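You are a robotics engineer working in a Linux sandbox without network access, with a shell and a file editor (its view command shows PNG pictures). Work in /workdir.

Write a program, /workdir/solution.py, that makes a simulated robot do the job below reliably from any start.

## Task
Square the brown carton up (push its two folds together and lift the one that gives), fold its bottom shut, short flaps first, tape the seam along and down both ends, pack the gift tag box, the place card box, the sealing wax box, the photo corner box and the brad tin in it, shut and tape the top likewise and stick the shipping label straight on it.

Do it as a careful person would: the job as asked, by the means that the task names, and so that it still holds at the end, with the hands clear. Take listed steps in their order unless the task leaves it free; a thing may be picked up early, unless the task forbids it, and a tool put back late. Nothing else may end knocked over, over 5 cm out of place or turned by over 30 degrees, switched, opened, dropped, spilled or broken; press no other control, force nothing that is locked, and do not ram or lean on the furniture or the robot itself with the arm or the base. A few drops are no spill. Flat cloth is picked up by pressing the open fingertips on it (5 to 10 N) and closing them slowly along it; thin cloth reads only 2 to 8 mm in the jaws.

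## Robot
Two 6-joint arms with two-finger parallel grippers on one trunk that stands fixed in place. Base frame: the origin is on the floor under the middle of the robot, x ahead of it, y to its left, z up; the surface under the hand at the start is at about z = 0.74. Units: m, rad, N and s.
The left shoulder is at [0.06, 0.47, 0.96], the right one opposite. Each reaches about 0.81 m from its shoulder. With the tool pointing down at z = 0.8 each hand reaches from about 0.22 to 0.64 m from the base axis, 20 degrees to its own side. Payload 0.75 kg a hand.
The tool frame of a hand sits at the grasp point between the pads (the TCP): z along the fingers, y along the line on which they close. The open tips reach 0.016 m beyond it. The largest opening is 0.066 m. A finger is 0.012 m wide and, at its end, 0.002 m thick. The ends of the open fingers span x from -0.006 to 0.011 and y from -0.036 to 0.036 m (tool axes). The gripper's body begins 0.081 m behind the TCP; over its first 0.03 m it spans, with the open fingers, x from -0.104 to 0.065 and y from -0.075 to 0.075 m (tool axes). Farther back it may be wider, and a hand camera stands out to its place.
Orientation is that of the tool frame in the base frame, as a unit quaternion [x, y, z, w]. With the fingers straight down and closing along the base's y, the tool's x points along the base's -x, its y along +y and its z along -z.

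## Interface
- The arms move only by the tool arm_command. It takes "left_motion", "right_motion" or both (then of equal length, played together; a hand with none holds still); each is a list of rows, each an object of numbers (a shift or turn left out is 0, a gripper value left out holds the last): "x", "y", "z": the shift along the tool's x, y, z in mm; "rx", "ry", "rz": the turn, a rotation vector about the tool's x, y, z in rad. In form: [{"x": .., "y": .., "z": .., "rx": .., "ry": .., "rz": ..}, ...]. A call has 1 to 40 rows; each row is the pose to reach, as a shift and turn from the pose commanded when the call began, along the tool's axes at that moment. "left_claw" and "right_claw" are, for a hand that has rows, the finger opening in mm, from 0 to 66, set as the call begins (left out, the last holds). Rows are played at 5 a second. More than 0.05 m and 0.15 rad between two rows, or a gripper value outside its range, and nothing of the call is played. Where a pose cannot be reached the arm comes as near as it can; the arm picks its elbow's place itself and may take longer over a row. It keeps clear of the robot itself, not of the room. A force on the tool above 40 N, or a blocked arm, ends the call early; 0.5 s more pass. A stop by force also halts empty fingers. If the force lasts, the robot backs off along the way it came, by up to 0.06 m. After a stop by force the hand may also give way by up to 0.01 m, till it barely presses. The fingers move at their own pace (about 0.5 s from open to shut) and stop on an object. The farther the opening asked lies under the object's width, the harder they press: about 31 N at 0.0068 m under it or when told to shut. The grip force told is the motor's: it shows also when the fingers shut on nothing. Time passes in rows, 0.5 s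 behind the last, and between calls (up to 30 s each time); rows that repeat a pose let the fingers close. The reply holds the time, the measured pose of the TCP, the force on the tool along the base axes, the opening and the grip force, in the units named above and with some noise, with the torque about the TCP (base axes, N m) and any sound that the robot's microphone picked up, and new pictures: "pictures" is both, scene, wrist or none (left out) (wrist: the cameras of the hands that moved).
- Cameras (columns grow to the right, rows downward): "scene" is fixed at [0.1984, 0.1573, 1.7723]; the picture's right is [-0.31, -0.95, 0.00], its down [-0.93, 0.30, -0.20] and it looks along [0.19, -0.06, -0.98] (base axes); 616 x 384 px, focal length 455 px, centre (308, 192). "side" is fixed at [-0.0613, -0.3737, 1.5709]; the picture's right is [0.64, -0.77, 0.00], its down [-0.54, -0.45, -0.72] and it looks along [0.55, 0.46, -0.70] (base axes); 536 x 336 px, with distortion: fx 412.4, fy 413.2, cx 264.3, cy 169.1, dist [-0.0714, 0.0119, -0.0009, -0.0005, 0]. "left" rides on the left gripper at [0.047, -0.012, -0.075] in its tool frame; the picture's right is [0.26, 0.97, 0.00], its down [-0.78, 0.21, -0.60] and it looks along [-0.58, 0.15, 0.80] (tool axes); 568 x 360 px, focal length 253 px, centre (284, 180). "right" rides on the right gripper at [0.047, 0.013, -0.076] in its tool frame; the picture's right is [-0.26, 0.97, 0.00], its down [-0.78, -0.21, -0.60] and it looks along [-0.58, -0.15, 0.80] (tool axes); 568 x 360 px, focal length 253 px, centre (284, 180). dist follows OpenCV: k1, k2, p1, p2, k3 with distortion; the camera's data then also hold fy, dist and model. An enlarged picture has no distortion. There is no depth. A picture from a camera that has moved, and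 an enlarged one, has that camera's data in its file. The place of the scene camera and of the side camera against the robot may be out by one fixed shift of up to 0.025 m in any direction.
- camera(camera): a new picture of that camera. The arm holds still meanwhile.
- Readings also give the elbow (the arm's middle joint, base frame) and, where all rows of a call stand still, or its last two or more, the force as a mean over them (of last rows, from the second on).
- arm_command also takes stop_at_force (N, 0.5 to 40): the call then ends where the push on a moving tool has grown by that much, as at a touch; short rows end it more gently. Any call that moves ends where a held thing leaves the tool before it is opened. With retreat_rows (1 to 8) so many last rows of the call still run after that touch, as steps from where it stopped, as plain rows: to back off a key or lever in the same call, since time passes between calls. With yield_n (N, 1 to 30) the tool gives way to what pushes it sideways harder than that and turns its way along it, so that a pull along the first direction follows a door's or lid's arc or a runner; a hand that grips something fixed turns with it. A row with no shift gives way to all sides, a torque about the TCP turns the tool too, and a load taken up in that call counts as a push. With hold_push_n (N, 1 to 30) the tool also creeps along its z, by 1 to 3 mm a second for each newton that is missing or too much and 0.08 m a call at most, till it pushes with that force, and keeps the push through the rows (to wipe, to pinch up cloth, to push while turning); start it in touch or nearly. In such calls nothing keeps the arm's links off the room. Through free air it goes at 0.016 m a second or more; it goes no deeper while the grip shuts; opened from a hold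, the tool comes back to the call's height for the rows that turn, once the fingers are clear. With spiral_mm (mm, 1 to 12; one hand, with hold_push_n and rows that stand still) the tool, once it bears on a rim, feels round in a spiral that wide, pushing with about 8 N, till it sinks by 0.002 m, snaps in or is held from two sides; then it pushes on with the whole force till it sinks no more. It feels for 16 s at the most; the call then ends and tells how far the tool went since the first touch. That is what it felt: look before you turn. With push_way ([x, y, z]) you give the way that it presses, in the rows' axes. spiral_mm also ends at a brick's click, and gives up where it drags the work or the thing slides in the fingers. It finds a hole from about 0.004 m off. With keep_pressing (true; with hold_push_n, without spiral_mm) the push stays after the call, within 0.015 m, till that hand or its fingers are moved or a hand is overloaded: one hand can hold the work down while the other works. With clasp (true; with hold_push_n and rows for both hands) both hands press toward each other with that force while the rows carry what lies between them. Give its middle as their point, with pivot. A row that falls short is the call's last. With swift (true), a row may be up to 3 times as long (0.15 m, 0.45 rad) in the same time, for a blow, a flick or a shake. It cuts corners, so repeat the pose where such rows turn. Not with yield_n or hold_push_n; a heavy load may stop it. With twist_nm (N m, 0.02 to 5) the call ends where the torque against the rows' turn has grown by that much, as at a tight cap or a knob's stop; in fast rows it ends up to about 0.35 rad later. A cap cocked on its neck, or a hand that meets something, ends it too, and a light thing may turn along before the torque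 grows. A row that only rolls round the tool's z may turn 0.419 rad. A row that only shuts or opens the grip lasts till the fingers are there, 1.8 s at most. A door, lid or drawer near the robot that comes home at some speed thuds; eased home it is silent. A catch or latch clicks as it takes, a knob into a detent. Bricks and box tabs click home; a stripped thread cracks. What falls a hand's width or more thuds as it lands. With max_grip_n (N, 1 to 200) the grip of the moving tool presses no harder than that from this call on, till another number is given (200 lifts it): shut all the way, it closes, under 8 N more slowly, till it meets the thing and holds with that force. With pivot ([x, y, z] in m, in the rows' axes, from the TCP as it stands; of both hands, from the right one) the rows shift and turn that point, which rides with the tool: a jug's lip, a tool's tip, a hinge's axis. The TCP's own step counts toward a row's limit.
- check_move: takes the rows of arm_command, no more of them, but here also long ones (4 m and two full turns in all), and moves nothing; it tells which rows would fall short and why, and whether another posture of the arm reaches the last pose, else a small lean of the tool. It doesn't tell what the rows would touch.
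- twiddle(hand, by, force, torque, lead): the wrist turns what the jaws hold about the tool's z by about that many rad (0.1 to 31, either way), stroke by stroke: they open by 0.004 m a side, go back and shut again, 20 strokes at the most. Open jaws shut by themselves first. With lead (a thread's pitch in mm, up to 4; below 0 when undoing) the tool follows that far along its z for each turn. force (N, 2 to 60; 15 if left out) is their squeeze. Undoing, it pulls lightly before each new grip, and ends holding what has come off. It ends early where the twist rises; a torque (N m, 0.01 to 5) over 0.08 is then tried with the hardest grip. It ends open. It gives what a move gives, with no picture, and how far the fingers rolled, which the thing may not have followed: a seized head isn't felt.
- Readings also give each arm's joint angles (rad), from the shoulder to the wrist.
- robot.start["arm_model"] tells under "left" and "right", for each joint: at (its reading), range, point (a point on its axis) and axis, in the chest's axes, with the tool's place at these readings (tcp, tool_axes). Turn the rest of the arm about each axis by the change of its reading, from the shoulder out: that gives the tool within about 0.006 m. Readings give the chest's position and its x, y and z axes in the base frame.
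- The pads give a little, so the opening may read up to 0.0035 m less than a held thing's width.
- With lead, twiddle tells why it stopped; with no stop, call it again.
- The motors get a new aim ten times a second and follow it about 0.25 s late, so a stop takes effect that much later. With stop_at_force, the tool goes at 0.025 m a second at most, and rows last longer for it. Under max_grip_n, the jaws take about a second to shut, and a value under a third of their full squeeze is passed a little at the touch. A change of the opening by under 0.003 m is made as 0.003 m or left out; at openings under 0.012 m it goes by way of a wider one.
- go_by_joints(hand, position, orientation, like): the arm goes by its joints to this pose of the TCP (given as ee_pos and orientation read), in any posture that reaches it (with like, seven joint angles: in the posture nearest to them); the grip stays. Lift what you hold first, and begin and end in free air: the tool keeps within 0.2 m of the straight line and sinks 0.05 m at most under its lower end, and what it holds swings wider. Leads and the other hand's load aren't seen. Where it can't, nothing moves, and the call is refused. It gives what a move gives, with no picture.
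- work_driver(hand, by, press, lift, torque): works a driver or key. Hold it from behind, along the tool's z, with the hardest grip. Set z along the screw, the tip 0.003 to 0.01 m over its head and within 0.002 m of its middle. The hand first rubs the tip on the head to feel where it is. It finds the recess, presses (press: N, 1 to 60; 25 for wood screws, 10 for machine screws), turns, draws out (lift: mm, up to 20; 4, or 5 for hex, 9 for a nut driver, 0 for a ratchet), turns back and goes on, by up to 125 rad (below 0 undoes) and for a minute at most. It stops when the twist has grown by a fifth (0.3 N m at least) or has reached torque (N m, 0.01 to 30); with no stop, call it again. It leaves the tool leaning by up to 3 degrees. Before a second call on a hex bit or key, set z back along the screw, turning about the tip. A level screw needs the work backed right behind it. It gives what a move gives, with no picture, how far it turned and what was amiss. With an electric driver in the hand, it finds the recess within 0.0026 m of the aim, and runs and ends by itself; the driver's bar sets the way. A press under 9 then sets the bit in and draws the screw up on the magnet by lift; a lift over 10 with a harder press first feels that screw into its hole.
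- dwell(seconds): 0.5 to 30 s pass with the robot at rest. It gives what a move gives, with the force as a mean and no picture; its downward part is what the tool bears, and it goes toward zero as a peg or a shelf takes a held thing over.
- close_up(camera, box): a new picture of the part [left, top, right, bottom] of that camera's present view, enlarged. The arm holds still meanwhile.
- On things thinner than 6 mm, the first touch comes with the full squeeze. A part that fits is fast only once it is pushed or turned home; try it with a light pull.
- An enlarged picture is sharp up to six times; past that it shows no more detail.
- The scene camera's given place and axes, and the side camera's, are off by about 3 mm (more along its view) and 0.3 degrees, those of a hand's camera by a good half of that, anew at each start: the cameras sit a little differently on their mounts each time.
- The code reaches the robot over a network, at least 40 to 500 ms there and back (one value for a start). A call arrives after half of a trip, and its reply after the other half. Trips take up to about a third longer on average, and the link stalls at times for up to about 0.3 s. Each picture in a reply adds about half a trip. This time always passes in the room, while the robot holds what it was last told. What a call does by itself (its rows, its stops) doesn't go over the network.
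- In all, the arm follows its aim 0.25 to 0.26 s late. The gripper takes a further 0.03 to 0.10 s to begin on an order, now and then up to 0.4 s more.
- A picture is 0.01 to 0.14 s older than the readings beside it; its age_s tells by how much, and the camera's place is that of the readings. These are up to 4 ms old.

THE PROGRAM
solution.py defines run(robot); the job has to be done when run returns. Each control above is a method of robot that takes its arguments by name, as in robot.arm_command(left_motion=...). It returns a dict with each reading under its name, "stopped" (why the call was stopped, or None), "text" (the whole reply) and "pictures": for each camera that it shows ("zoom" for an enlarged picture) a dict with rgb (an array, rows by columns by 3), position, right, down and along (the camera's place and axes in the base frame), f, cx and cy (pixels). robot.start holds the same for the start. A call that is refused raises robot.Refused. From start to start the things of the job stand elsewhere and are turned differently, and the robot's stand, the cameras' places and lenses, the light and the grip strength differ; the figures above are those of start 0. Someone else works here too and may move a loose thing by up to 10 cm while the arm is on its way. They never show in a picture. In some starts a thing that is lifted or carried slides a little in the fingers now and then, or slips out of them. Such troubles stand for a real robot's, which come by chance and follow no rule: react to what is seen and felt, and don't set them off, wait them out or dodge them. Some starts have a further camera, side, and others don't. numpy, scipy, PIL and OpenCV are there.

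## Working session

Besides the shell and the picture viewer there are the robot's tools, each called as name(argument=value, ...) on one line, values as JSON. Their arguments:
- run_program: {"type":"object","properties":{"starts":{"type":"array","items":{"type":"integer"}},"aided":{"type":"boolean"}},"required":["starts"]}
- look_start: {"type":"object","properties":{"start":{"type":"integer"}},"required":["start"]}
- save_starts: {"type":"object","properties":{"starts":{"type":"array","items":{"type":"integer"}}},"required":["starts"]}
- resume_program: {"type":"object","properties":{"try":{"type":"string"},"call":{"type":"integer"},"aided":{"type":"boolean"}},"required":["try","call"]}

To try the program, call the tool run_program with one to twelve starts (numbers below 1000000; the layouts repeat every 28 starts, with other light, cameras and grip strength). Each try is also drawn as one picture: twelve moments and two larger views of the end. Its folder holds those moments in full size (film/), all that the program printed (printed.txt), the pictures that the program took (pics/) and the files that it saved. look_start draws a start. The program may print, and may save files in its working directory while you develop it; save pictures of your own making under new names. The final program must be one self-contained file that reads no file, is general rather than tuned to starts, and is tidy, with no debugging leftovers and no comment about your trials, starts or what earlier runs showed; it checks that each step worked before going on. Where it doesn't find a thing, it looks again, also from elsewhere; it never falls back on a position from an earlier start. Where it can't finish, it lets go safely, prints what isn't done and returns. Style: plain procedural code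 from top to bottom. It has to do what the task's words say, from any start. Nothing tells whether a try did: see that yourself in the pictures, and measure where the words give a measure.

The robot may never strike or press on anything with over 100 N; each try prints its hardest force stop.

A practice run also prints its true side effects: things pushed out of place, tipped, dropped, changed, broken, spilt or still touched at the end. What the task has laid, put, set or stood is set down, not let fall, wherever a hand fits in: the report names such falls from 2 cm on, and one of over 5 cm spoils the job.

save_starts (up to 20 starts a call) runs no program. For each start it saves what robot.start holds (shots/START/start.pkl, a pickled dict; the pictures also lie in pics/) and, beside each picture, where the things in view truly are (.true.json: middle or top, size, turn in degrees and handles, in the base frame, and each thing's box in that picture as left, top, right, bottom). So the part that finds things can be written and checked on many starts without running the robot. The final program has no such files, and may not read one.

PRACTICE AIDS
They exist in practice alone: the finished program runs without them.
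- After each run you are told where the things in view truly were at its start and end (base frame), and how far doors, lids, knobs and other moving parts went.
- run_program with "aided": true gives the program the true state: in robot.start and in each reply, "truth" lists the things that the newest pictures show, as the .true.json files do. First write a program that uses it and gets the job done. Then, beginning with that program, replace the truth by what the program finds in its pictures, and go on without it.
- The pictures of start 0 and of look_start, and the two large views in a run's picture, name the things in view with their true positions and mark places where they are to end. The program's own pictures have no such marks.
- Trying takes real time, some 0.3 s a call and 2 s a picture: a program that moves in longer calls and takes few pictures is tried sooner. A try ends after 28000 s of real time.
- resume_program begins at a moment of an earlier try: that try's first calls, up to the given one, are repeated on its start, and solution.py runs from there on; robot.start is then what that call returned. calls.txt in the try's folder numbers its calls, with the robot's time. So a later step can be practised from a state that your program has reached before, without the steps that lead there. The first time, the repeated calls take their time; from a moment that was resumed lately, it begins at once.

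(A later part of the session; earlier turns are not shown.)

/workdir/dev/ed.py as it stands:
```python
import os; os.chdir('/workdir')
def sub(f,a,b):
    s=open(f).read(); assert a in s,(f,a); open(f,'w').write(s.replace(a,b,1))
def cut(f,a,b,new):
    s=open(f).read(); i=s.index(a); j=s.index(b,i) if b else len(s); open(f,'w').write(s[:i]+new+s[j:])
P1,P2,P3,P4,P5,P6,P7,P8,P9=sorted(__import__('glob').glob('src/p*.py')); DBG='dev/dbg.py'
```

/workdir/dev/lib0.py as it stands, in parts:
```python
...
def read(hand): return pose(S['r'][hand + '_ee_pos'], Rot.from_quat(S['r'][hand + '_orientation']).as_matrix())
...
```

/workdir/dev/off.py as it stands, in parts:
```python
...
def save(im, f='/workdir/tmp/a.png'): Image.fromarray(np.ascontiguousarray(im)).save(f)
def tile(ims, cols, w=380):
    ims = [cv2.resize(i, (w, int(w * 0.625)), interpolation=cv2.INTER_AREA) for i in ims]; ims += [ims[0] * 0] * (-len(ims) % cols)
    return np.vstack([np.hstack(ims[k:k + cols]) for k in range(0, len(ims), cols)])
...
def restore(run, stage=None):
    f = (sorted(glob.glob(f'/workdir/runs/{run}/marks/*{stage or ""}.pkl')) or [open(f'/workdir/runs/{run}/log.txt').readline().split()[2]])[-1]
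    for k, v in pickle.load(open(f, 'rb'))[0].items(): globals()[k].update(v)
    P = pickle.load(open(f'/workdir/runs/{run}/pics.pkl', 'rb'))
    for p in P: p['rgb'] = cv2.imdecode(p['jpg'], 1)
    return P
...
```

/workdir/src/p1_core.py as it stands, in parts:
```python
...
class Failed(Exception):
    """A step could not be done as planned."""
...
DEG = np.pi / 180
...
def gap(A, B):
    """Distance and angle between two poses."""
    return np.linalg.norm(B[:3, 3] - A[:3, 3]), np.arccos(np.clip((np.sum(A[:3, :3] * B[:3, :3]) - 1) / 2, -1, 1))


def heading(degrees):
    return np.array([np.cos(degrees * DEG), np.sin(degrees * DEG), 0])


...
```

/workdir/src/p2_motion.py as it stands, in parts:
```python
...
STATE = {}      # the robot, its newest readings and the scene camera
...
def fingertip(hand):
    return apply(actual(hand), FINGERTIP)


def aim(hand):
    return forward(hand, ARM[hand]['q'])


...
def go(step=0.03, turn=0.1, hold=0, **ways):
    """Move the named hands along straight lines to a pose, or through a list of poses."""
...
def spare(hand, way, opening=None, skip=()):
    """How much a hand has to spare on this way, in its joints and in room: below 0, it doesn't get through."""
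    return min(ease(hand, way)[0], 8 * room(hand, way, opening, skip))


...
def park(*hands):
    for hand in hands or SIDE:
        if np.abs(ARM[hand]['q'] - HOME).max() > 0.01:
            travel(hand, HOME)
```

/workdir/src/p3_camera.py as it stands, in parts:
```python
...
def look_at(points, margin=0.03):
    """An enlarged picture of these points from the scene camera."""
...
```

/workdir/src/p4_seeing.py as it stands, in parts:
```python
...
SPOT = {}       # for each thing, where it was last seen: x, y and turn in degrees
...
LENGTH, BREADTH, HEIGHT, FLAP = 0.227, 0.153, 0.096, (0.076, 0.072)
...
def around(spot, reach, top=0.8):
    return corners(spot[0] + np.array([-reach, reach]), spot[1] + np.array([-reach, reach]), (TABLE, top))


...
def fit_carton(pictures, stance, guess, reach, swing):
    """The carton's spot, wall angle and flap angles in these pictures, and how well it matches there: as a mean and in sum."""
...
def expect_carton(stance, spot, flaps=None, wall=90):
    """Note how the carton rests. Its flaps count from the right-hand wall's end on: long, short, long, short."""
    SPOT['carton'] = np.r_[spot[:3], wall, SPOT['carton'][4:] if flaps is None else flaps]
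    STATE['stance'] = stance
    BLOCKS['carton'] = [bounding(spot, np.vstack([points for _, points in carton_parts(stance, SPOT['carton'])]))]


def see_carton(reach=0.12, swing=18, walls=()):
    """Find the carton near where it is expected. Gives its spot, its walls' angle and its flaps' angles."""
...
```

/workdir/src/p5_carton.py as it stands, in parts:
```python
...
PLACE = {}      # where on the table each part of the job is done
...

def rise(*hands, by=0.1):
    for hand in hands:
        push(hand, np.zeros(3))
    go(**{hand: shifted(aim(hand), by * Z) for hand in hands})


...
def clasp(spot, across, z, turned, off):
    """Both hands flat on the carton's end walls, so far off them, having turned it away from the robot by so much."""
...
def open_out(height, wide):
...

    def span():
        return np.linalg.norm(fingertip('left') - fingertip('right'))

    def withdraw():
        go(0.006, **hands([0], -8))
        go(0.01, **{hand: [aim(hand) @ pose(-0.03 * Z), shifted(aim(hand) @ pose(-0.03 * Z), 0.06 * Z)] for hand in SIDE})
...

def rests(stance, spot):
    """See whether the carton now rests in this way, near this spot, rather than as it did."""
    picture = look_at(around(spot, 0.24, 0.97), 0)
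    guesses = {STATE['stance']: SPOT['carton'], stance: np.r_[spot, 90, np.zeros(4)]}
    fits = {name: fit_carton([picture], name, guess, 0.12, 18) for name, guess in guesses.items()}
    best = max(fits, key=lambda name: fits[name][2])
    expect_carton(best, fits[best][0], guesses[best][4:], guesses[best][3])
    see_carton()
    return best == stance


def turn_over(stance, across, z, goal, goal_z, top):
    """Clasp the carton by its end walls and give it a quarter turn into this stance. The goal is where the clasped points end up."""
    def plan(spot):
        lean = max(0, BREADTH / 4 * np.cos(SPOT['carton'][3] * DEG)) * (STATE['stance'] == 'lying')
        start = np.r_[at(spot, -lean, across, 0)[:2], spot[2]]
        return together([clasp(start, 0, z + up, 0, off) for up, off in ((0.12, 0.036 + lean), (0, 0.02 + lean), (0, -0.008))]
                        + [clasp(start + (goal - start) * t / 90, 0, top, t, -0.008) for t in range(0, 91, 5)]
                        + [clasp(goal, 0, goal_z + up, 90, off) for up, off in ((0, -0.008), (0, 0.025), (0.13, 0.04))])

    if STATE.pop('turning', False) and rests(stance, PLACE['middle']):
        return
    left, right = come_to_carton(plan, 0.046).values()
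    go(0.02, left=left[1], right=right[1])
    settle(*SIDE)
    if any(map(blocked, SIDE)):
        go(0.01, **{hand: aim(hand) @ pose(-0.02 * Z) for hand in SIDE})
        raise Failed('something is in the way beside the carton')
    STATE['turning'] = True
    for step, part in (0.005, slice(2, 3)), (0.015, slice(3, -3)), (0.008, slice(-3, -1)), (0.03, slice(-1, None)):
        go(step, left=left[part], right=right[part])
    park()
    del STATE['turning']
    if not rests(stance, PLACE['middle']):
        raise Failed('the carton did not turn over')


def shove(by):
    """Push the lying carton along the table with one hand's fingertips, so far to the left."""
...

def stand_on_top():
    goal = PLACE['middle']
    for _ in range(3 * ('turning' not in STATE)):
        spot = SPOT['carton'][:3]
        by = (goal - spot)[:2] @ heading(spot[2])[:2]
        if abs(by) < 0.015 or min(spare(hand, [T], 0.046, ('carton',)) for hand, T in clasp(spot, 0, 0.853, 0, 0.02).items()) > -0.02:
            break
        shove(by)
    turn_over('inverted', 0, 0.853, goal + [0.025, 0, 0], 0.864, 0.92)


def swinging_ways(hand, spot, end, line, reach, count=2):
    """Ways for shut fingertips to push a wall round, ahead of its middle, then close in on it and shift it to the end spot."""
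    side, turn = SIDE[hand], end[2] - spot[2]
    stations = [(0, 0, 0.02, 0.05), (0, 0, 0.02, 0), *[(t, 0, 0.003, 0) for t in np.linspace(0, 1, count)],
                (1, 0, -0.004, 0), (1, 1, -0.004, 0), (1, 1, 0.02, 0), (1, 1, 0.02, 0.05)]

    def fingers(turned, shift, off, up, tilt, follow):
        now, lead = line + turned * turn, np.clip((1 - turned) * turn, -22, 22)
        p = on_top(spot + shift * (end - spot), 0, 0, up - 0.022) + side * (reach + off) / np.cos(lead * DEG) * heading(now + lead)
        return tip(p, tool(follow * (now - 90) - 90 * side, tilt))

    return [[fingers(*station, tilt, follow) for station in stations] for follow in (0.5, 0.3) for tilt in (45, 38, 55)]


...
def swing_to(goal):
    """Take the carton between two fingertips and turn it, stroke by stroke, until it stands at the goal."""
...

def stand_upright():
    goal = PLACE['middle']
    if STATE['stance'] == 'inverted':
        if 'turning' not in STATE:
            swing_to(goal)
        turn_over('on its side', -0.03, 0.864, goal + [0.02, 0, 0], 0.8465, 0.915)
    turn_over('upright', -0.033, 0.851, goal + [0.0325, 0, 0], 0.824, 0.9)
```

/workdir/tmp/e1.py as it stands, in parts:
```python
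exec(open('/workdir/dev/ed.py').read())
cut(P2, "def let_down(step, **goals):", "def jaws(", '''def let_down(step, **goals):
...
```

```bash
cd /workdir; cat runs/145_start63/log.txt | cut -c1-150 | head -30
```

```text
 707 resumed /workdir/runs/128_start63/marks/00707.8_stand_upright.pkl 707.3
 707 MARK stand_upright call 404 real 372
 715 carton 0 inverted [391 -42] 137.7 [86 86 89 88 85] m0.96 d [-1  1] 
 727 carton 1 inverted [393  94] 91.0 [88 90 90 90 90] m0.79 d [ 1 -2] 
 744 carton 2 inverted [393  94] 91.0 [88 91 90 92 90] m0.79 d [0 0] 
 773 carton 3 inverted [390 100] 90.0 [88 90 90 90 90] m0.95 d [-3  6] 
 773 carton 3 on its side [428  98] 89.0 [90  6 -8 -1 -3] m0.94 d [28  1] 
 773 carton 4 on its side [429  97] 88.8 [ 90   7 -10  -3  -3] m0.94 d [ 1 -1] 
 785 carton 5 on its side [429  97] 88.8 [90  7 -8 -3 -3] m0.94 d [0 0] 
 810 carton 6 on its side [450  94] 87.0 [86  5 -8 12  0] m0.92 d [21 -4] 
 810 carton 6 upright [411  96] 86.5 [92  0  4  0 -3] m0.94 d [11 -1] 
 810 carton 7 on its side [450  93] 86.5 [87  4 -9 13  0] m0.93 d [ 0 -1] 
 810 FAILED stand_upright stand_upright Failed the carton did not turn over ['stand_upright:1524', 'turn_over:1440']
 823 carton 8 on its side [450  93] 86.5 [87  3 -7 13 -1] m0.92 d [0 0] 
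 848 carton 9 on its side [459  90] 85.5 [87  6 -4 -1 -1] m0.96 d [10 -3] 
 848 carton 9 upright [413  93] 85.5 [88 -6  4 -4 -2] m0.97 d [13 -4] 
 848 carton 10 on its side [460  91] 85.5 [87  6 -4 -2 -2] m0.97 d [0 1] 
 848 FAILED stand_upright stand_upright Failed the carton did not turn over ['stand_upright:1524', 'turn_over:1440']
 861 carton 11 on its side [460  91] 85.5 [87  6 -5 -2 -2] m0.96 d [0 0] 
 888 carton 12 on its side [444  97] 89.0 [87  4 -9 17  4] m0.77 d [-16   6] 
 888 carton 12 upright [406  96] 89.2 [88  0  3  0  0] m0.77 d [6 0] 
 888 carton 13 on its side [444  97] 89.0 [87  5 -8 17  4] m0.78 d [0 0] 
 888 FAILED stand_upright stand_upright Failed the carton did not turn over ['stand_upright:1524', 'turn_over:1440']
 900 carton 14 on its side [444  97] 89.0 [87  5 -8 17  4] m0.78 d [0 0] 
 928 carton 15 on its side [428 104] 90.0 [87  4 -6  0  0] m0.93 d [-16   7] 
 928 carton 15 upright [390 103] 90.0 [90  0 -1  0  0] m0.94 d [-10   6] 
 928 carton 16 on its side [428 105] 90.0 [87  4 -6  0 -1] m0.94 d [0 0] 
 928 FAILED stand_upright stand_upright Failed the carton did not turn over ['stand_upright:1524', 'turn_over:1440']
```

```bash
cd /workdir; grep -A12 "MARK stand_on_top" runs/128_start70/log.txt | cut -c1-170; awk '$2>=96 && $2<=130' runs/128_start70/moves.txt | cut -c1-120 | sed 's/push \[0. 0. 0.\] //' | head -30; cat > tmp/r5.py <<'EOF'
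import re,glob,numpy as np
res=[]
for f in sorted(glob.glob('/workdir/runs/1[124][369458]*/moves.txt')):
    rows=[]
    for l in open(f):
        v=list(map(float,re.findall(r'-?\d+\.?\d*',l))); rows.append((l.split()[2],v))
    for (h,v),(h2,v2) in zip(rows,rows[1:]):
        if h=='l' and h2=='r' and v[1]==v2[1] and 44<v[-1]<48 and 44<v2[-1]<48:
            a=np.linalg.norm(np.subtract(v[2:5],v2[2:5])); b=np.linalg.norm(np.add(v[2:5],v[5:8])-np.add(v2[2:5],v2[5:8]))
            if a<215: res.append((b-a, v[4], f.split('/')[3], v[0]))
for lo,hi in ((0,880),(880,2000)):
    r=sorted(x for x in res if lo<x[1]<hi); print(len(r), np.percentile([x[0] for x in r],[5,50,95]).round(1), [(round(x[0],1),)+x[1:] for x in r[:4]], [(round(x[0],1),)+x[1:] for x in r[-3:]])
EOF
python3 tmp/r5.py
```

```text
 154 MARK stand_on_top call 97 real 114
 166 carton 29 lying [359 139] 101.2 [71  0 -2 -2  1] m0.87 d [0 1] 
 168 FAILED stand_on_top stand_on_top Failed something is in the way beside the carton ['stand_on_top:1404', 'turn_over:1373']
 195 carton 30 lying [360 135] 101.2 [71  0 -2  6  0] m0.88 d [ 1 -4] 
 222 carton 31 inverted [289 129] 123.0 [ 62 -12  30  61  14] m0.67 d [-101  -16] 
 222 carton 32 inverted [274 112] 137.0 [ 50 -21  26  24  15] m0.67 d [-16 -17] 
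 222 MARK fold_shut call 132 real 157
 238 carton 33 inverted [267 100] 145.0 [ 42 -30  10  12   9] m0.63 d [ -7 -13] 
 241 carton 34 inverted [267  98] 146.0 [ 42 -36   8  11   9] m0.61 d [ 0 -2] 
 258 carton 35 inverted [299 112] 168.6 [106  20  10  30  -2] m0.79 d [-48  67] 
 258 carton 36 inverted [293 105] 183.6 [104  15  10  36  -1] m0.78 d [-7 -7] 
 268 carton 37 inverted [284  98] 184.6 [118  10   1  25  -5] m0.58 d [-9 -8] 
 271 carton 38 inverted [281  98] 184.9 [118   4   1  25  -8] m0.57 d [-4  0] 
 165.7 102 l [335 290 973] err [-0.9 -0.6 -1.6] F [ 5.  2. -2.] w45.7
 165.7 102 r [391 -12 973] err [-1.1  1.8  0. ] F [-4. -4.  2.] w46.0
 168.0 104 l [338 274 853] err [ 0.4 -0.6  0. ] F [-3.  2.  7.] w45.7
 168.0 104 r [388   4 853] err [1.8 0.4 9.3] F [-8. -8. 10.] w46.7
 169.4 105 r [390   4 862] err [-0.4  1.5 -4.2] F [-1. -1. -2.] w65.8
 171.2 106 r [ 390    4 1000] err [-0.3  2.1 -0.3] F [ 0. -1. -7.] w65.8
 177.1 109 l [339 273 853] err [3.1 0.  0.5] F [-4.  0.  1.] w65.8
 178.8 110 l [339 273 993] err [0.7 1.  1.3] F [-1. -1. -8.] w65.8
 194.6 117 l [333 290 973] err [-1.5 -0.6 -1.4] F [2. 0. 4.] w45.7
 194.6 117 r [393 -11 973] err [-1.2  0.9 -1.1] F [-9. -7.  4.] w45.7
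 196.8 119 l [336 274 853] err [ 0.8 -0.3  0.3] F [-3.  1.  7.] w45.7
 196.8 119 r [390   5 853] err [ 2.3 -0.   7.2] F [-8. -9. 11.] w46.7
 197.8 120 r [390   5 853] err [2.7 0.1 5.8] F [ 1. -5. 12.] w48.0
 199.3 121 r [390   5 853] err [ 3.  -0.1  5.4] F [ 2. -4. 13.] w49.5
 200.2 122 l [336 274 853] err [-0.3  0.3  1.6] F [  3.  -2. -11.] w45.7
 200.2 122 r [390   5 853] err [ 3.5 -0.1  5.2] F [ 7. -2. 16.] w49.8
 202.4 123 l [342 243 853] err [ 7.4 11.9  2.5] F [-11.  26.  -2.] w45.0
 202.4 123 r [383  36 853] err [17.  -7.3 13. ] F [ -6. -24.  22.] w49.5
 207.8 124 l [425 251 916] err [ 3.2  7.4 -1.8] F [-8.  7.  3.] w45.7
 207.8 124 r [425  41 916] err [  3.2  -7.9 -23.4] F [ -9. -14.   4.] w46.2
 211.0 125 l [425 284 860] err [-1.3 -0.5 -0.6] F [-6. -3.  5.] w45.7
 211.0 125 r [425   8 860] err [ -7.6  -0.3 -18.6] F [10.  9. -9.] w46.2
 212.8 126 l [425 299 990] err [-1.9 -0.8 -0.3] F [-1. -2. -6.] w45.7
 212.8 126 r [425  -7 990] err [ -4.8   1.7 -20.6] F [-1.  0. -7.] w46.2
136 [16.8 17.9 19.7] [(np.float64(16.2), 853.0, '116_start5', 210.0), (np.float64(16.3), 853.0, '113_start14', 187.0), (np.float64(16.4), 864.0, '116_start9', 728.4), (np.float64(16.6), 864.0, '119_start25', 1504.9)] [(np.float64(21.1), 853.0, '119_start22', 189.7), (np.float64(21.3), 851.0, '145_start63', 867.6), (np.float64(21.4), 853.0, '113_start1', 465.6)]
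137 [16.8 18.2 19.4] [(np.float64(16.3), 911.0, '113_start9', 983.8), (np.float64(16.3), 916.0, '128_start70', 207.8), (np.float64(16.6), 911.0, '119_start25', 1510.0), (np.float64(16.6), 911.0, '116_start9', 733.5)] [(np.float64(19.6), 896.0, '128_start59', 782.1), (np.float64(19.8), 896.0, '116_start2', 724.9), (np.float64(19.8), 896.0, '116_start18', 615.9)]
```

```bash
cd /workdir; cat > tmp/e.py <<'EOF'
exec(open('/workdir/dev/ed.py').read())
s = open(P5).read()
a, b = s.index('def rests('), s.index('def turn_over(')
s = s[:a] + s[b:]
open(P5, 'w').write(s)
sub(P5, """    if STATE.pop('turning', False) and rests(stance, PLACE['middle']):
        return
""", "")
sub(P5, """    STATE['turning'] = True
    for step, part in (0.005, slice(2, 3)), (0.015, slice(3, -3)), (0.008, slice(-3, -1)), (0.03, slice(-1, None)):
        go(step, left=left[part], right=right[part])
    park()
    del STATE['turning']
    if not rests(stance, PLACE['middle']):
        raise Failed('the carton did not turn over')
""", """    go(0.005, left=left[2], right=right[2])
    try:
        go(0.015, left=left[3:-3], right=right[3:-3])
    finally:
        if span() > LENGTH - 0.008 and gap(aim('left'), left[2])[1] > 50 * DEG:
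            expect_carton(stance, PLACE['middle'], np.zeros(4))
    go(0.008, left=left[-3:-1], right=right[-3:-1])
    go(left=left[-1], right=right[-1])
    park()
    see_carton()
    if STATE['stance'] != stance:
        raise Failed('the carton slipped out of the hands')
""")
sub(P5, """    def span():
        return np.linalg.norm(fingertip('left') - fingertip('right'))

""", "")
sub(P5, """def rise(*hands""", """def span():
    return np.linalg.norm(fingertip('left') - fingertip('right'))


def rise(*hands""")
s = open(P5).read()
a, b = s.index('def stand_on_top('), s.index('def swinging_ways(')
s = s[:a] + '''def stand_on_top():
    goal = PLACE['middle']
    if STATE['stance'] == 'lying':
        for _ in range(3):
            spot = SPOT['carton'][:3]
            by = (goal - spot)[:2] @ heading(spot[2])[:2]
            if abs(by) < 0.015 or min(spare(hand, [T], 0.046, ('carton',)) for hand, T in clasp(spot, 0, 0.853, 0, 0.03).items()) > -0.02:
                break
            shove(by)
        turn_over('inverted', 0, 0.853, goal + [0.025, 0, 0], 0.864, 0.92)
    picture = look_at(around(goal, 0.24, 0.97), 0)
    lying, standing = (fit_carton([picture], stance, np.r_[goal, 85, np.zeros(4)], 0.12, 18) for stance in ('lying', 'inverted'))
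    if lying[2] > 1.05 * standing[2]:
        expect_carton('lying', lying[0], wall=lying[0][3])
        raise Failed('the carton did not turn over')
    expect_carton('inverted', standing[0])


''' + s[b:]
a = s.index('def stand_upright(')
s = s[:a] + '''def stand_upright():
    goal = PLACE['middle']
    if STATE['stance'] == 'inverted':
        swing_to(goal)
        turn_over('on its side', -0.03, 0.864, goal + [0.02, 0, 0], 0.8465, 0.915)
    if STATE['stance'] == 'on its side':
        turn_over('upright', -0.033, 0.851, goal + [0.0325, 0, 0], 0.824, 0.9)
'''
open(P5, 'w').write(s)
EOF
python3 tmp/e.py; ./mk pack; git -C /workdir status 2>/dev/null | head -2; diff <(grep -n "expect_carton\|see_carton" src_bak_128/p5_carton.py | tail -12) /dev/null | cut -c1-160; sed -n '/^def turn_over/,/^def shove/p' src_bak_128/p5_carton.py | tail -12; cat > tmp/r1.py <<'EOF'
exec(open('/workdir/dev/off.py').read())
for run in ['128_start70','128_start63','128_start59','128_start60','128_start78','128_start66','128_start71','128_start56','128_start81','141_start70','144_start67']:
    P = restore(run, 'stand_on_top'); goal=PLACE['middle']
    ps = [p for p in P if p['stage']=='stand_on_top' and p['camera']=='scene']
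    out=[]
    for p in [ps[0],ps[-1]]:
        f = [fit_carton([p], n, np.r_[goal,85,np.zeros(4)], 0.12, 18)[2] for n in ('lying','inverted')]
        out.append(round(f[0]/f[1],2))
    print(run, out)
EOF
python3 tmp/r1.py
```

```text
1,12d0
< 211:            expect_carton('flat', seen)
< 212:            see_carton()
< 246:        expect_carton('lying', np.r_[at(spot, by, 0, 0)[:2], spot[2]], wall=SPOT['carton'][3])
< 248:    see_carton()
< 260:    expect_carton('inverted', goal - [0.01, 0, 0])
< 261:    see_carton()
< 303:        expect_carton(STATE['stance'], end)
< 304:        see_carton()
< 313:    expect_carton('lying', goal + [0.02, 0, 0], np.zeros(4))
< 314:    see_carton()
< 316:    expect_carton('upright', goal)
< 317:    see_carton()

    left, right = come_to_carton(plan, 0.046).values()
    go(left=left[1], right=right[1])
    settle(*SIDE)
    if any(map(blocked, SIDE)):
        raise Failed('something is in the way beside the carton')
    for step, part in (0.005, slice(2, 3)), (0.015, slice(3, -3)), (0.008, slice(-3, -1)), (0.03, slice(-1, None)):
        go(step, left=left[part], right=right[part])
    park()


def shove(by):
128_start70 [1.2, 1.17]
128_start63 [1.12, 0.81]
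128_start59 [1.13, 0.8]
128_start60 [1.23, -0.23]
128_start78 [1.11, 0.56]
128_start66 [1.21, 0.53]
128_start71 [1.41, -0.16]
128_start56 [1.13, 0.68]
128_start81 [1.18, 0.49]
141_start70 [1.18, 0.24]
144_start67 [1.22, 0.45]
```

```bash
cd /workdir; sed -i 's/if lying\[2\] > 1.05 \* standing\[2\]:/if lying[2] > standing[2]:/' src/p5_carton.py; for f in runs/1*/log.txt; do awk -v f=$(basename $(dirname $f)) '/MARK pack/{p=1;n++} /MARK fold_shut2/{p=0} p&&/(box|tin) (left|scene)/{last=$0} p&&/STOP|thud|FAILED/{print f, substr($0,1,60), substr($0,index($0," l [")+1,18), "|", substr(last,1,40)}' $f; done | cut -c1-170 | head -50; grep -l "MARK pack" runs/1*/log.txt | wc -l
```

```text
113_start6  992 STOP arm_command stopped in row 1 (left hand): the forc l [614 234 776] F[ |  985 place card box left 117 [581 236] 3
113_start6  993 FAILED pack pack Failed stopped in row 1 (left hand): t  993 FAILED pack p |  985 place card box left 117 [581 236] 3
113_start6 1035 FAILED pack pack Failed the photo corner box is not to  1035 FAILED pack p | 1035 photo corner box scene 125 [472 237
113_start6 1039 FAILED pack pack Failed the photo corner box is not to  1039 FAILED pack p | 1039 photo corner box scene 129 [471 236
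113_start6 1039 FAILED pack pack Failed the photo corner box is not to  1039 FAILED pack p | 1039 photo corner box scene 133 [471 236
116_start10  994 FAILED pack pack Failed the left hand cannot reach [0.6  994 FAILED pack p |  994 place card box scene 149 [619 339] 
116_start10  997 FAILED pack pack Failed the left hand cannot reach [0.6  997 FAILED pack p |  997 place card box scene 151 [619 339] 
116_start10  997 FAILED pack pack Failed the left hand cannot reach [0.6  997 FAILED pack p |  997 place card box scene 153 [619 339] 
116_start10  997 FAILED pack pack Failed the left hand cannot reach [0.6  997 FAILED pack p |  997 place card box scene 155 [619 339] 
116_start19 1137 FAILED pack pack Failed the left hand cannot reach [0.6 1137 FAILED pack p | 1119 place card box scene 201 [617 200] 
116_start19 1139 FAILED pack pack Failed the left hand cannot reach [0.6 1139 FAILED pack p | 1139 place card box scene 205 [617 200] 
116_start19 1139 FAILED pack pack Failed the left hand cannot reach [0.6 1139 FAILED pack p | 1139 place card box scene 207 [618 200] 
116_start19 1139 FAILED pack pack Failed the left hand cannot reach [0.6 1139 FAILED pack p | 1139 place card box scene 209 [618 200] 
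116_start6  995 FAILED pack pack Failed the brad tin could not be packe  995 FAILED pack p |  995 brad tin scene 146 [262 277] -16.0 
116_start6 1130 FAILED pack pack Failed the brad tin could not be packe 1130 FAILED pack p | 1118 brad tin scene 174 [553 369] -104.0
116_start6 1256 FAILED pack pack Failed the brad tin could not be packe 1256 FAILED pack p | 1244 brad tin scene 202 [351 382] -144.0
116_start6 1387 FAILED pack pack Failed the brad tin could not be packe 1387 FAILED pack p | 1377 brad tin scene 230 [351 382] -144.0
116_start9  933 STOP arm_command stopped in row 5 (left hand): the held l [392 240 843] F[ |  927 brad tin left 141 [391 243] -40.0 m
119_start19 1058 STOP arm_command stopped in row 8 (left hand): the held l [644 288 889] F[ | 1050 gift tag box left 206 [619 288] -2.
119_start19 1088 FAILED pack pack Failed the left hand cannot reach [0.7 1088 FAILED pack p | 1064 gift tag box scene 208 [708 276] -1
119_start19 1108 FAILED pack pack Failed the left hand cannot reach [0.7 1108 FAILED pack p | 1089 gift tag box scene 212 [709 276] -1
119_start19 1128 FAILED pack pack Failed the left hand cannot reach [0.7 1128 FAILED pack p | 1108 gift tag box scene 216 [709 276] -1
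119_start19 1129 FAILED pack pack Failed the left hand cannot reach [0.7 1129 FAILED pack p | 1129 gift tag box scene 220 [710 277] -1
119_start25 1786 FAILED pack pack Failed the carton is not to be seen [' 1786 FAILED pack p | 1777 brad tin left 324 [384 199] 80.0 m0
119_start25 1806 FAILED pack pack Failed the carton is not to be seen [' 1806 FAILED pack p | 1797 brad tin left 332 [385 198] 120.0 m
119_start25 1825 FAILED pack pack Failed the carton is not to be seen [' 1825 FAILED pack p | 1815 brad tin left 340 [384 198] 120.0 m
119_start25 1844 FAILED pack pack Failed the carton is not to be seen [' 1844 FAILED pack p | 1834 brad tin left 348 [386 198] 120.0 m
128_start60  926 STOP arm_command stopped in row 7 (left hand): the held l [337 299 875] F[ |  918 brad tin left 116 [337 300] 0.0 m0.
128_start71  680 STOP arm_command stopped in row 8 (left hand): the held l [415 440 903] F[ |  674 sealing wax box left 104 [386 436] 
128_start71  716 FAILED pack pack Failed the sealing wax box is not to b  716 FAILED pack p |  716 sealing wax box left 118 [523 341] 
128_start71  750 FAILED pack pack Failed the sealing wax box is not to b  750 FAILED pack p |  750 sealing wax box left 132 [523 346] 
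128_start71  785 FAILED pack pack Failed the sealing wax box is not to b  785 FAILED pack p |  785 sealing wax box left 146 [522 342] 
128_start71  820 FAILED pack pack Failed the sealing wax box is not to b  820 FAILED pack p |  820 sealing wax box left 160 [523 342] 
46
```

```bash
cd /workdir; sed -n 1,420p src/p7_taping.py
```

```text
# ------------------------------------------------------------------ the tape gun

# The gun's frame sits in its roller: x runs up the handle, y toward the roll and z along the roller.
GUN = dict(runs=0, tries=0)     # how it rests or sits in the hand, where it belongs, and how often the strip in hand has been run
GUN_GRIP = inverse(tip(np.array([0.18, 0.033, 0.026]), frame(Z, -X)))
GUN_ROLL = np.array([0.106, 0.06, 0])
GUN_BODY = np.vstack([disc(0, 0, 0.0125, (-0.029, 0.029)), disc(*GUN_ROLL[:2], 0.053, (-0.029, 0.022)),
                      corners((0.2, 0.25, 0.297), (0.022, 0.044), (-0.012, 0.012))])
# For each way that it may come to rest: how far it is rolled and pitched, and the roll that tips it into the next better one.
GUN_RESTS = {'flat': (0, 0, 0), 'on its roll': (-90, -21, 50), 'on its roll and the feeder': (-90, 3, 50),
             'on its back': (90, 7, -50), 'face down': (180, 0, -75)}
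GUN_WEIGHT, GUN_CENTRE, SHOULDER_TORQUE = 4.2, np.array([0.133, 0.045, 0]), 14.6
# With the forearm level and the gun over its place, the wrist swings from the posture that picks it up to the one that tapes.
CARRY = np.array([[yaw, lift, 1.72 - lift, 1.57, bend, -1.57] for yaw, lift, bend in ((0.25, 0.15, 1.5), (0.42, -0.05, 0.45), (0.72, -0.08, -0.45))])
# The roller's way, as (along the seam, over the top, lean of the handle).
TO_WALL = [(-0.18, 0.04, -15), (-0.15, -0.01, -60), (-0.143, -0.037, -60), (-0.135, -0.035, -60)]
UP_WALL = [(-0.126, -0.034, -60), (-0.126, -0.015, -63), (-0.126, 0.035, -63)]
TO_TOP = [(-0.108, 0.035, 5), (-0.101, 0.0125, 5)]
ALONG_TOP = [(-0.055, 0.0125, 5), (0.04, 0.0125, 5)]
TEAR_OFF = [(0.03, 0.055, 0), (-0.065, 0.06, 0)]


def rolling(spot, stations, grip):
    """The tool poses that put the gun's roller at these stations."""
    a, n = heading(spot[2]), heading(spot[2] - 90)
    return [pose(on_top(spot, along - 0.003, 0, up), frame(n, Z * np.cos(lean * DEG) + a * np.sin(lean * DEG))) @ inverse(grip)
            for along, up, lean in stations]


def resting_gun(spot, rest='flat'):
    """The gun's frame when the middle of its roll is over this spot."""
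    roll, pitch, _ = GUN_RESTS[rest]
    R = rot(X, roll * DEG) @ rot(Z, pitch * DEG) @ np.diag([-1, 1, -1])
    return placed(spot, TABLE - (GUN_BODY @ R[2]).min()) @ pose(-(R @ GUN_ROLL) * [1, 1, 0], R)


def holding(spot, along=0.09):
    """The left hand's open fingers keep both long flaps down, ahead of the strip."""
    return tip(on_top(spot, along, 0, 0.002), tool(spot[2] + 180, 52))


def gun_spare(path, skip, grip=GUN_GRIP):
    """How much the right arm has to spare on this joint path with the gun in its hand: in joints, strength and room."""
    poses = [forward('right', q) for q in path]
    strain = 0
    for q, T in zip(path, poses):
        lever = apply(T @ grip, GUN_CENTRE) - SHOULDER['right']
        strain = max(strain, abs(torques('right', q)[0][1]) + GUN_WEIGHT * lever @ heading(q[0] / DEG))
    body, skip = np.vstack([apply(T @ grip, GUN_BODY) for T in poses]), skip + ('table',)
    return [min(slack(q - ARM['right']['offset']) for q in path) - 0.04, np.abs(path[:, 4]).min() - 0.15, 0.1 * (SHOULDER_TORQUE - strain),
            8 * room('right', poses, 0.022, skip), 8 * clearance(body, skip)]


def taping_path(spot):
    way = rolling(spot, TO_WALL + UP_WALL + TO_TOP + ALONG_TOP + TEAR_OFF, gripped([4, 0, 5, 3]))
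    found = [postures('right', T) for T in way]
    if not all(found):
        raise Failed('the seam is out of reach')
    return np.array([min(both, key=lambda q: q[4]) for both in found])


def taping_spare(spot):
    """What there is to spare in all the steps that are done with the carton at this spot."""
    try:
        path = taping_path(spot)
    except Failed:
        return [-1]
    skip = ('carton',)
    grasping = apply(resting_gun(SPOT['tape gun']) @ inverse(GUN_GRIP), hand_points('right', 0.05))
    return (gun_spare(path, ('carton', 'tape gun')) + [2 * (spot[0] - STATE['mat'][0] + 0.195), 0.3 - 0.02 * abs(spot[2] - 133)]
            + [4 * clearance(disc(*spot[:2], 0.137, (0.745,)), ('table', 'carton')) - 0.02]
            + [5 * distance(grasping, spot, LENGTH / 2, BREADTH / 2, 1) - 0.03]
            + [max(spare(hand, way[:2] + way[-3:], 0.066, skip) for way in crease_ways(spot, hand)[::2]) for hand in SIDE]
            + [max(spare(hand, way, 0, skip) for way in long_flap_ways(spot, hand, (95,))[:2]) for hand in SIDE]
            + [max(spare(hand, way[1:], 0, skip) for way in swinging_ways(hand, spot, spot - 95 * Z, spot[2], LENGTH / 2)[1:3])
               for hand in SIDE]
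            + [spare('left', [T], 0.066, skip) + 0.05 for T in (holding(spot), holding(spot, 0), drag_way([spot])[1])])


def plan_taping():
    """Choose where the carton is shut and taped."""
    starts = [(x, y, turn) for x in (0.36, 0.39, 0.42) for y in (-0.07, -0.03, 0.01, 0.05) for turn in (128, 138)]
    PLACE['taping'] = best_plan(taping_spare, starts, [0.02, 0.02, 6])


def raising(spot, askew, pull, sideways, turn):
    """The gun is stood up on its front end, which is drawn along the table only while the gun is fairly flat."""
    lying, grasp, foot = resting_gun(spot), inverse(GUN_GRIP)[:3, 3], 0.029 * Z

    def axes(t):
        return rot(Z, (askew + turn * t * t) * DEG) @ rot(heading(spot[2] + 90 - sideways), 78 * t * DEG) @ lying[:3, :3]

    first, last = (apply(lying, grasp) - pull * t * heading(spot[2]) + axes(t) @ (foot - grasp) for t in (0, 1))
    way = []
    for t in np.linspace(0, 1, 16):
        p = first + (last - first) * min(1, 1.8 * t) - axes(t) @ foot
        way.append(pose(np.r_[p[:2], TABLE - 0.001 - (GUN_BODY @ axes(t)[2]).min()], axes(t)))
    return [shifted(way[0], 0.08 * Z)] + way + [shifted(way[-1], 0.07 * Z)]


def carry_stops(q):
    """The stops on the way to taping, for a wrist that is bent to the side that it is at these joint angles."""
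    return CARRY * np.where([0, 0, 0, 1, 0, 1], np.sign(q[3]), 1)


def plan_raising(spot, grip):
    """The right arm's joint path from over the lying gun to where the gun hangs from the hand, and what it has to spare there."""
    behind = bearing(np.r_[spot[:2], 0] - SHOULDER['right']) - spot[2] - 180

    def path_of(x, step=1.0):
        way = [T @ inverse(grip) for T in raising(spot, *x)]
        side = np.sign(wrap(x[0] - x[2] + x[3] - behind, 360))
        start = nearest('right', way[0], np.array([0.4, 0.4, 1.8, 0, 1, -1.8 * side]))
        return [start] + [trace({'right': nearest('right', a, start)}, {'right': [b]}, step, 1)['right'] for a, b in zip(way, way[1:])]

    def margins(x):
        try:
            path = np.vstack(path_of(x))
        except Failed:
            return [-1]
        path = np.vstack([path, np.linspace(path[-1], carry_stops(path[-1])[0], 6)])
        return gun_spare(path, ('tape gun',), grip) + [0.2 - 0.006 * abs(x[0]), 0.4 - 2 * x[1]]

    turns = sorted(wrap(behind + np.array([65, 85, 105, -65, -85, -105]), 360), key=abs)[:3]
    starts = [(askew * np.sign(turn), pull, -20 * np.sign(turn), turn - 20 * np.sign(turn))
              for askew in (0, 12) for pull in (-0.02, 0.02, 0.06) for turn in turns]
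    best = best_plan(margins, starts, [5, 0.02, 12, 12])
    margin = min(margins(best))
    return path_of(best, 0.015) if margin > -1 else None, margin


def bear(weight):
    """The right arm takes over so much of the gun's weight."""
    grip = gripped(GUN['seat'])
    ARM['right']['load'] = (apply(grip, GUN_CENTRE) * (weight == GUN_WEIGHT), weight * Z)
    ARM['right']['held'] = apply(grip, GUN_BODY) if weight else np.zeros((0, 3))


def gripped(x):
    """The gun's frame in the hand's, if it has pitched and twisted by x[:2] degrees and slid by x[2:] mm."""
    return pose([x[2] / 1000, 0, x[3] / 1000], rot(Z, x[1] * DEG) @ rot(Y, -x[0] * DEG)) @ GUN_GRIP


def gun_parts(picture, T):
    """The blue handle and hub, the orange roll and the shiny side plate, which may show any colour; nearer ones last."""
    eye = apply(inverse(T), picture['pose'][:3, 3])
    handle = np.vstack([corners((0.172, 0.29), (0.022, 0.044), (-0.0145, 0.0145)), corners((0.167, 0.294), (0.026, 0.04), (-0.01, 0.01))])
    parts = [(2, disc(0.106, 0.06, 0.053, (-0.024, 0.024))), (1, disc(0.106, 0.06, 0.035, (0.024 * np.sign(eye[2]),)))]
    parts.insert(2 * int(eye[0] > 0.16), (1, handle))
    if eye[2] > 0.027:
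        parts.append((3, np.vstack([disc(0, 0, 0.015, (0.027,)), disc(0.106, 0.06, 0.03, (0.027,)), corners((0.19,), (0.02, 0.046), (0.027,))])))
    return [(number, apply(T, points)) for number, points in parts]


def fit_grip(pictures, T, guess):
    clues = [[clue(picture, names) for names in ('blue', 'orange wood')] for picture in pictures]
    for picture, fields in zip(pictures, clues):
        image = paint(picture, gun_parts(picture, T @ gripped(guess)))
        for number, weight in enumerate((1, 0.4)):
            fields[number] = fields[number] * weight / (np.count_nonzero(image == number + 1) + 2000)

    def score(x):
        seen = sum(agreement(picture, gun_parts(picture, T @ gripped(x)), fields)[0] for picture, fields in zip(pictures, clues))
        return seen - 0.002 * np.sum(np.minimum(((x - [guess[0], 0, guess[2], guess[3]]) / [15, 1.5, 10, 4]) ** 2, [25, 400, 25, 25]))

    slid = max((guess + [pitch, 0, along, out] for pitch in (-12, 0, 12) for along in (0, 30, 60, 90) for out in (0, 16, 32)), key=score)
    x = max((climb(score, start, [4, 1, 4, 2], 2) for start in (guess, guess + [10, 0, 0, 0], slid)), key=score)
    return minimize(lambda y: -score(y), x, method='Nelder-Mead', options=dict(initial_simplex=x + 2 * np.eye(5, 4), maxfev=150)).x


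def see_grip():
    """See how the gun sits in the hand. Tells whether that is still as before."""
    T, before = actual('right'), GUN['seat']
    if not 0.012 < width('right') < 0.032:
        bear(0)
        raise Failed('the tape gun has left the hand')
    GUN['seat'] = fit_grip([take('right'), look_at(apply(T @ gripped(before), GUN_BODY), 0.06)], T, before) * [1, 0, 1, 1]
    bear(GUN_WEIGHT)
    return np.abs(GUN['seat'] - before).max() < 8


def check_grip():
    see_grip()
    if (np.abs(GUN['seat']) > [14, 1, 28, 16]).any():
        raise Failed('the tape gun has slid in the hand')


def fit_gun(pictures, rest, guess, reach):
    """How well the gun matches these pictures if it rests in this way, and its spot."""
    clues = [unhidden(picture) * [clue(picture, 'blue'), clue(picture, 'orange') + share(picture, 'wood card')] for picture in pictures]

    def model(picture, spot):
        T = resting_gun(spot, rest)
        return gun_parts(picture, T) + [(2, apply(T, disc(0, 0, 0.0125, (-0.024, 0.024))))] * ('on its' in rest)

    def score(spot):
        return sum(agreement(picture, model(picture, spot), fields)[0] for picture, fields in zip(pictures, clues))

    spot = scan(pictures[0], lambda x: model(pictures[0], x), clues[0], np.array(guess, float), reach, np.arange(-180, 180, 10))
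    spot = climb(score, spot, [0.008, 0.008, 5])
    return score(spot), spot, rest


def search_gun():
    """Find the gun after a fall, however it has come to rest."""
    def best(pictures, guess, reach):
        return max((fit_gun(pictures, rest, guess, reach) for rest in GUN_RESTS), key=lambda fit: fit[0])

    park()
    see_carton()
    middle = np.r_[STATE['mat'] - [0, 0.2], 0]
    for step in None, (-0.1, -0.25), (0.1, -0.15), (-0.1, 0.05), (0.1, 0.1):
        wide = look_down(middle[:2] + step) if step else look_at(around(middle, 0.35), 0)
        spot = best([wide], middle, 0.45)[1]
        BLOCKS['tape gun'] = [part_of(spot, -0.03, 0, 0.17, 0.07, 0.9)]
        park()
        pictures = [look_at(around(spot, 0.18), 0)]
        score, spot, rest = best(pictures, spot, 0.06)
        if score > 800:
            break
    else:
        raise Failed('the tape gun is not to be seen')
    _, spot, GUN['rest'] = best(pictures + [look_down(spot)], spot, 0.06)
    park()
    remember('tape gun', spot)
    if GUN['rest'] != 'flat':
        BLOCKS['tape gun'] = [bounding(spot, part) for part in np.split(apply(resting_gun(spot, GUN['rest']), GUN_BODY), (32, 64))]


def look_for_gun():
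    """Tells whether the gun lies flat where it belongs. If someone has moved it from there, it belongs where it lies now."""
    spot, match = glance('tape gun', SPOT['tape gun'], 0.13, 40)
    if match > 0.65:
        GUN['rest'] = 'flat'
        remember('tape gun', spot)
    else:
        search_gun()
    spot = SPOT['tape gun']
    if 'place' not in GUN or GUN['rest'] == 'flat' and apart(spot, GUN.get('left at', spot)) > 0.02:
        GUN['place'] = spot
    shift, turn = gap(*[resting_gun(x, rest) @ pose(GUN_CENTRE) for x, rest in ((spot, GUN['rest']), (GUN['place'], 'flat'))])
    GUN.pop('left at', None)
    if shift < 0.028 and turn < 20 * DEG:
        GUN['left at'] = spot
    return 'left at' in GUN


def pick_gun():
    for _ in range(5):
        (over, down, *up, away), _ = plan_raising(SPOT['tape gun'], GUN_GRIP)
        travel('right', over)
        jaws(right=0.05)
        if still_in_view('tape gun', 'right'):
            GUN.pop('left at', None)
            play({'right': down})
            settle('right')
            jaws(right=0)
            if 0.018 < width('right') < 0.027:
                break
            jaws(right=0.05)
            play({'right': np.vstack([down[::-1], over])})
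        park('right')
        look_for_gun()
    else:
        raise Failed('the tape gun could not be picked up')
    GUN['seat'] = np.array([0., 0, 4, 2])
    del BLOCKS['tape gun']
    bear(3)
    play({'right': np.vstack(up)})
    bear(GUN_WEIGHT)
    play({'right': away})
    check_grip()
    for q in carry_stops(away[-1]):
        hop('right', q)
    check_grip()


def put_gun_back():
    """Lay the gun down where it belongs, however it now sits in the hand."""
    if ARM['right']['q'][3] < 0 < ARM['right']['q'][4]:
        for q in carry_stops(ARM['right']['q']):
            hop('right', q)
    if ARM['right']['q'][4] < 0:
        travel('right', CARRY[2])
        hop('right', CARRY[1])
        hop('right', CARRY[0])
    see_grip()
    for _ in range(3):
        (over, down, *up, away), _ = plan_raising(GUN['place'], gripped(GUN['seat']))
        hop('right', away[-1])
        if see_grip():
            break
        rise('right', by=0.06)
    play({'right': away[::-1]})
    bear(3)
    play({'right': np.vstack([down[-1], *up])[::-1]})
    bear(0)
    jaws(right=0.05)
    play({'right': np.vstack([down[::-1], over])})
    remember('tape gun', GUN['place'])
    park('right')


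def handle_of(spot, rest):
    """Where the fingertips take the handle of the resting gun from above."""
    p = apply(resting_gun(spot, rest), [0.22, 0.033, 0])
    return np.r_[p[:2], max(p[2] - 0.011, TABLE + 0.006)]


def handling_ways(moves):
    """Ways to take the resting gun by its handle, make these moves with it and leave it."""
    ways = []
    for tilt in 0, 25, -25:
        for flip in 0, 180:
            grasp = tip(handle_of(SPOT['tape gun'], GUN['rest']), tool(SPOT['tape gun'][2] + flip, tilt))
            hand = apply(grasp, hand_points('right', 0.05))
            if min(distance(hand, *box) for box in BLOCKS['tape gun'][:-1]) > 0.003:
                way = [shifted(T @ grasp, max(0, TABLE + 0.003 - apply(T, hand)[:, 2].min()) * Z) for T in moves]
                out = way[-1] @ pose(-0.05 * Z)
                ways.append([shifted(way[0], 0.09 * Z)] + way + [out, shifted(out, 0.1 * Z)])
    return ways


def about(point, axis, angle):
    return pose(point, rot(axis, angle * DEG)) @ pose(-point)


def astray(spot):
    """How far a spot is from the gun's place."""
    return apart(np.r_[spot[:2], wrap(spot[2] - GUN['place'][2], 360)], np.r_[GUN['place'][:2], 0])


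def gun_move(x, tipping):
    """Draw the gun along the table by x[:2] and turn it by x[2]; then, if asked, roll it over by its handle until it tips.

    Gives the hand's way, what there is to spare for the hand and for the gun, and the spot at which the gun ends up."""
    spot, rest, skip = SPOT['tape gun'], GUN['rest'], ('table', 'tape gun')
    handle, roll = handle_of(spot, rest), GUN_RESTS[rest][2] * tipping
    edge = np.r_[handle[:2], TABLE] - 0.02 * np.sign(roll) * heading(spot[2] + 90)
    moves = [shifted(about(handle, Z, t * x[2]), t * np.r_[x[:2], 0]) for t in np.linspace(0, 1, 5)]
    moves += [moves[-1] @ about(edge, heading(spot[2]), angle) for angle in [*np.linspace(0, roll, 5)[1:], 90 * np.sign(roll)]]
    way, guns = choose('right', handling_ways(moves[:-1]), 0.05, skip), [T @ resting_gun(spot, rest) for T in moves]
    free = [clearance(apply(T, GUN_BODY), skip) for T in guns]
    margins = [spare('right', way, 0.05, skip), 8 * (min(free[1:]) - min(0, free[0])),
               8 * (apply(guns[-1], GUN_CENTRE)[0] - STATE['mat'][0] + 0.215)]
    return way, margins, np.r_[apply(guns[-1], GUN_ROLL)[:2], bearing(-guns[-1][:3, 0])]


def plan_gun_move(tipping):
    """The move that takes the gun the nearest to its place without meeting anything."""
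    def worth(x):
        _, margins, end = gun_move(x, tipping)
        return np.minimum(margins, 0.05) - 0.2 * astray(end)

    spot = SPOT['tape gun']
    home = np.r_[(handle_of(GUN['place'], 'flat') - handle_of(spot, GUN['rest']))[:2], wrap(GUN['place'][2] - spot[2], 360)]
    starts = [home, *corners((-0.08, 0, 0.08), (-0.08, 0, 0.08), (-50, 0, 50)), *(home * [a, a, b] for a in (0.5, 1) for b in (0, 0.5))]
    return gun_move(best_plan(worth, starts, [0.03, 0.03, 20]), tipping)


def handle_gun(way):
    approach('right', way, 0.05)
    go(0.008, right=way[1])
    jaws(right=0)
    if not 0.012 < width('right') < 0.036:
        raise Failed('the hand has missed the handle of the tape gun')
    go(0.01, 0.06, right=way[2:-2])
    jaws(right=0.05)
    go(0.015, right=way[-2:])
    park('right')


def nudge_gun():
    """Push the gun by its roll toward its place, as far as there is room."""
    spot = SPOT['tape gun']
    body, middle, home = apply(resting_gun(spot, GUN['rest']), GUN_BODY), np.r_[spot[:2], 0.775], np.r_[(GUN['place'] - spot)[:2], 0]

    def room_for(move):
        start = middle - 0.075 * unit(move)
        return min(0.005, clearance(start[None]) - 0.008, 0.71 - np.linalg.norm((start - SHOULDER['right'])[:2]),
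                   *(clearance(body + t * move, ('table', 'tape gun')) for t in (0.5, 1)))

    move = max((length * heading(bearing(home) + turn) for length in (0.1, 0.07, 0.04) for turn in (0, -30, 30, -60, 60)), key=room_for)
    nudge('right', middle - 0.075 * unit(move), move + 0.02 * unit(move), 'tape gun')
    remember('tape gun', spot + move)


def tidy_gun():
    """See that the gun lies flat where it belongs. The more tries that takes, the less room is asked for."""
    while not look_for_gun():
        if GUN['tries'] == 12:
            raise Failed('the tape gun could not be put back')
        least, flat = -0.03 * GUN['tries'], GUN['rest'] == 'flat'
        GUN['tries'] += 1
        see_carton()
        way, margins, end = plan_gun_move(not flat)
        stuck = min(margins) < least or flat and astray(end) > 0.03
        if stuck and flat and plan_raising(SPOT['tape gun'], GUN_GRIP)[1] > least:
            pick_gun()
            put_gun_back()
        elif stuck and SPOT['tape gun'][1] < SPOT['carton'][1] and apart(SPOT['carton'], PLACE['middle']) > 0.07:
            swing_to(PLACE['middle'])
        else:
            if stuck and not flat:
                way, margins, end = plan_gun_move(False)
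            if margins[0] < least / 2 - 0.03:
                nudge_gun()
            else:
                handle_gun(way)
                remember('tape gun', end)
    GUN['tries'] = 0


# ------------------------------------------------------------------ taping

def press(hand, T, force):
    """Come down on the carton at this pose and stay there, pressing."""
    go(0.015, **{hand: shifted(T, 0.018 * Z)})
```

```bash
cd /workdir; cat > tmp/r2.py <<'EOF'
exec(open('/workdir/dev/off.py').read())
P = restore('128_start71', 'pack')
ims=[P[n]['rgb'] for n in (105,109,111,115)]
save(tile(ims,2,560))
EOF
python3 tmp/r2.py; sed -n '/^def take/,/^def sample/p' src/p3_camera.py
```

```text
def take(name, box=None):
    """A picture from a camera, or an enlarged part of one."""
    if box is None:
        shot = call('camera', camera=name)['pictures'][name]
    else:
        shot = call('close_up', camera=name, box=[int(round(v)) for v in box])['pictures']['zoom']
    picture = dict(camera=name, rgb=np.asarray(shot['rgb']), f=shot['f'], centre=np.array([shot['cx'], shot['cy']]) - 0.5,
                   told=pose(shot['position'], frame(shot['along'], np.asarray(shot['right']))),
                   joints=joints(name) if name in SIDE else None)
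    CAMERA.setdefault(name, dict(error=np.eye(4), balance=None))
    picture['pose'] = camera_pose(picture)
    if box is None:
        CAMERA[name]['whole'] = picture
    return picture


def project(picture, points):
    p = (np.asarray(points, float) - picture['pose'][:3, 3]) @ picture['pose'][:3, :3]
    return picture['centre'] + picture['f'] * p[..., :2] / np.maximum(p[..., 2:], 0.01)


def look_at(points, margin=0.03):
    """An enlarged picture of these points from the scene camera."""
    whole = CAMERA['scene']['whole']
    size = np.array(whole['rgb'].shape[1::-1])
    u = project(whole, points)
    pad = margin * whole['f'] / np.linalg.norm(np.mean(points, 0) - whole['pose'][:3, 3])
    half = size / 2 * np.clip(((np.ptp(u, axis=0) + 2 * pad) / size).max(), 1 / 6, 1)
    middle = np.clip((u.min(0) + u.max(0)) / 2, half, size - half)
    return take('scene', np.r_[middle - half, middle + half])


def sample(picture, image, points, outside=0):
```

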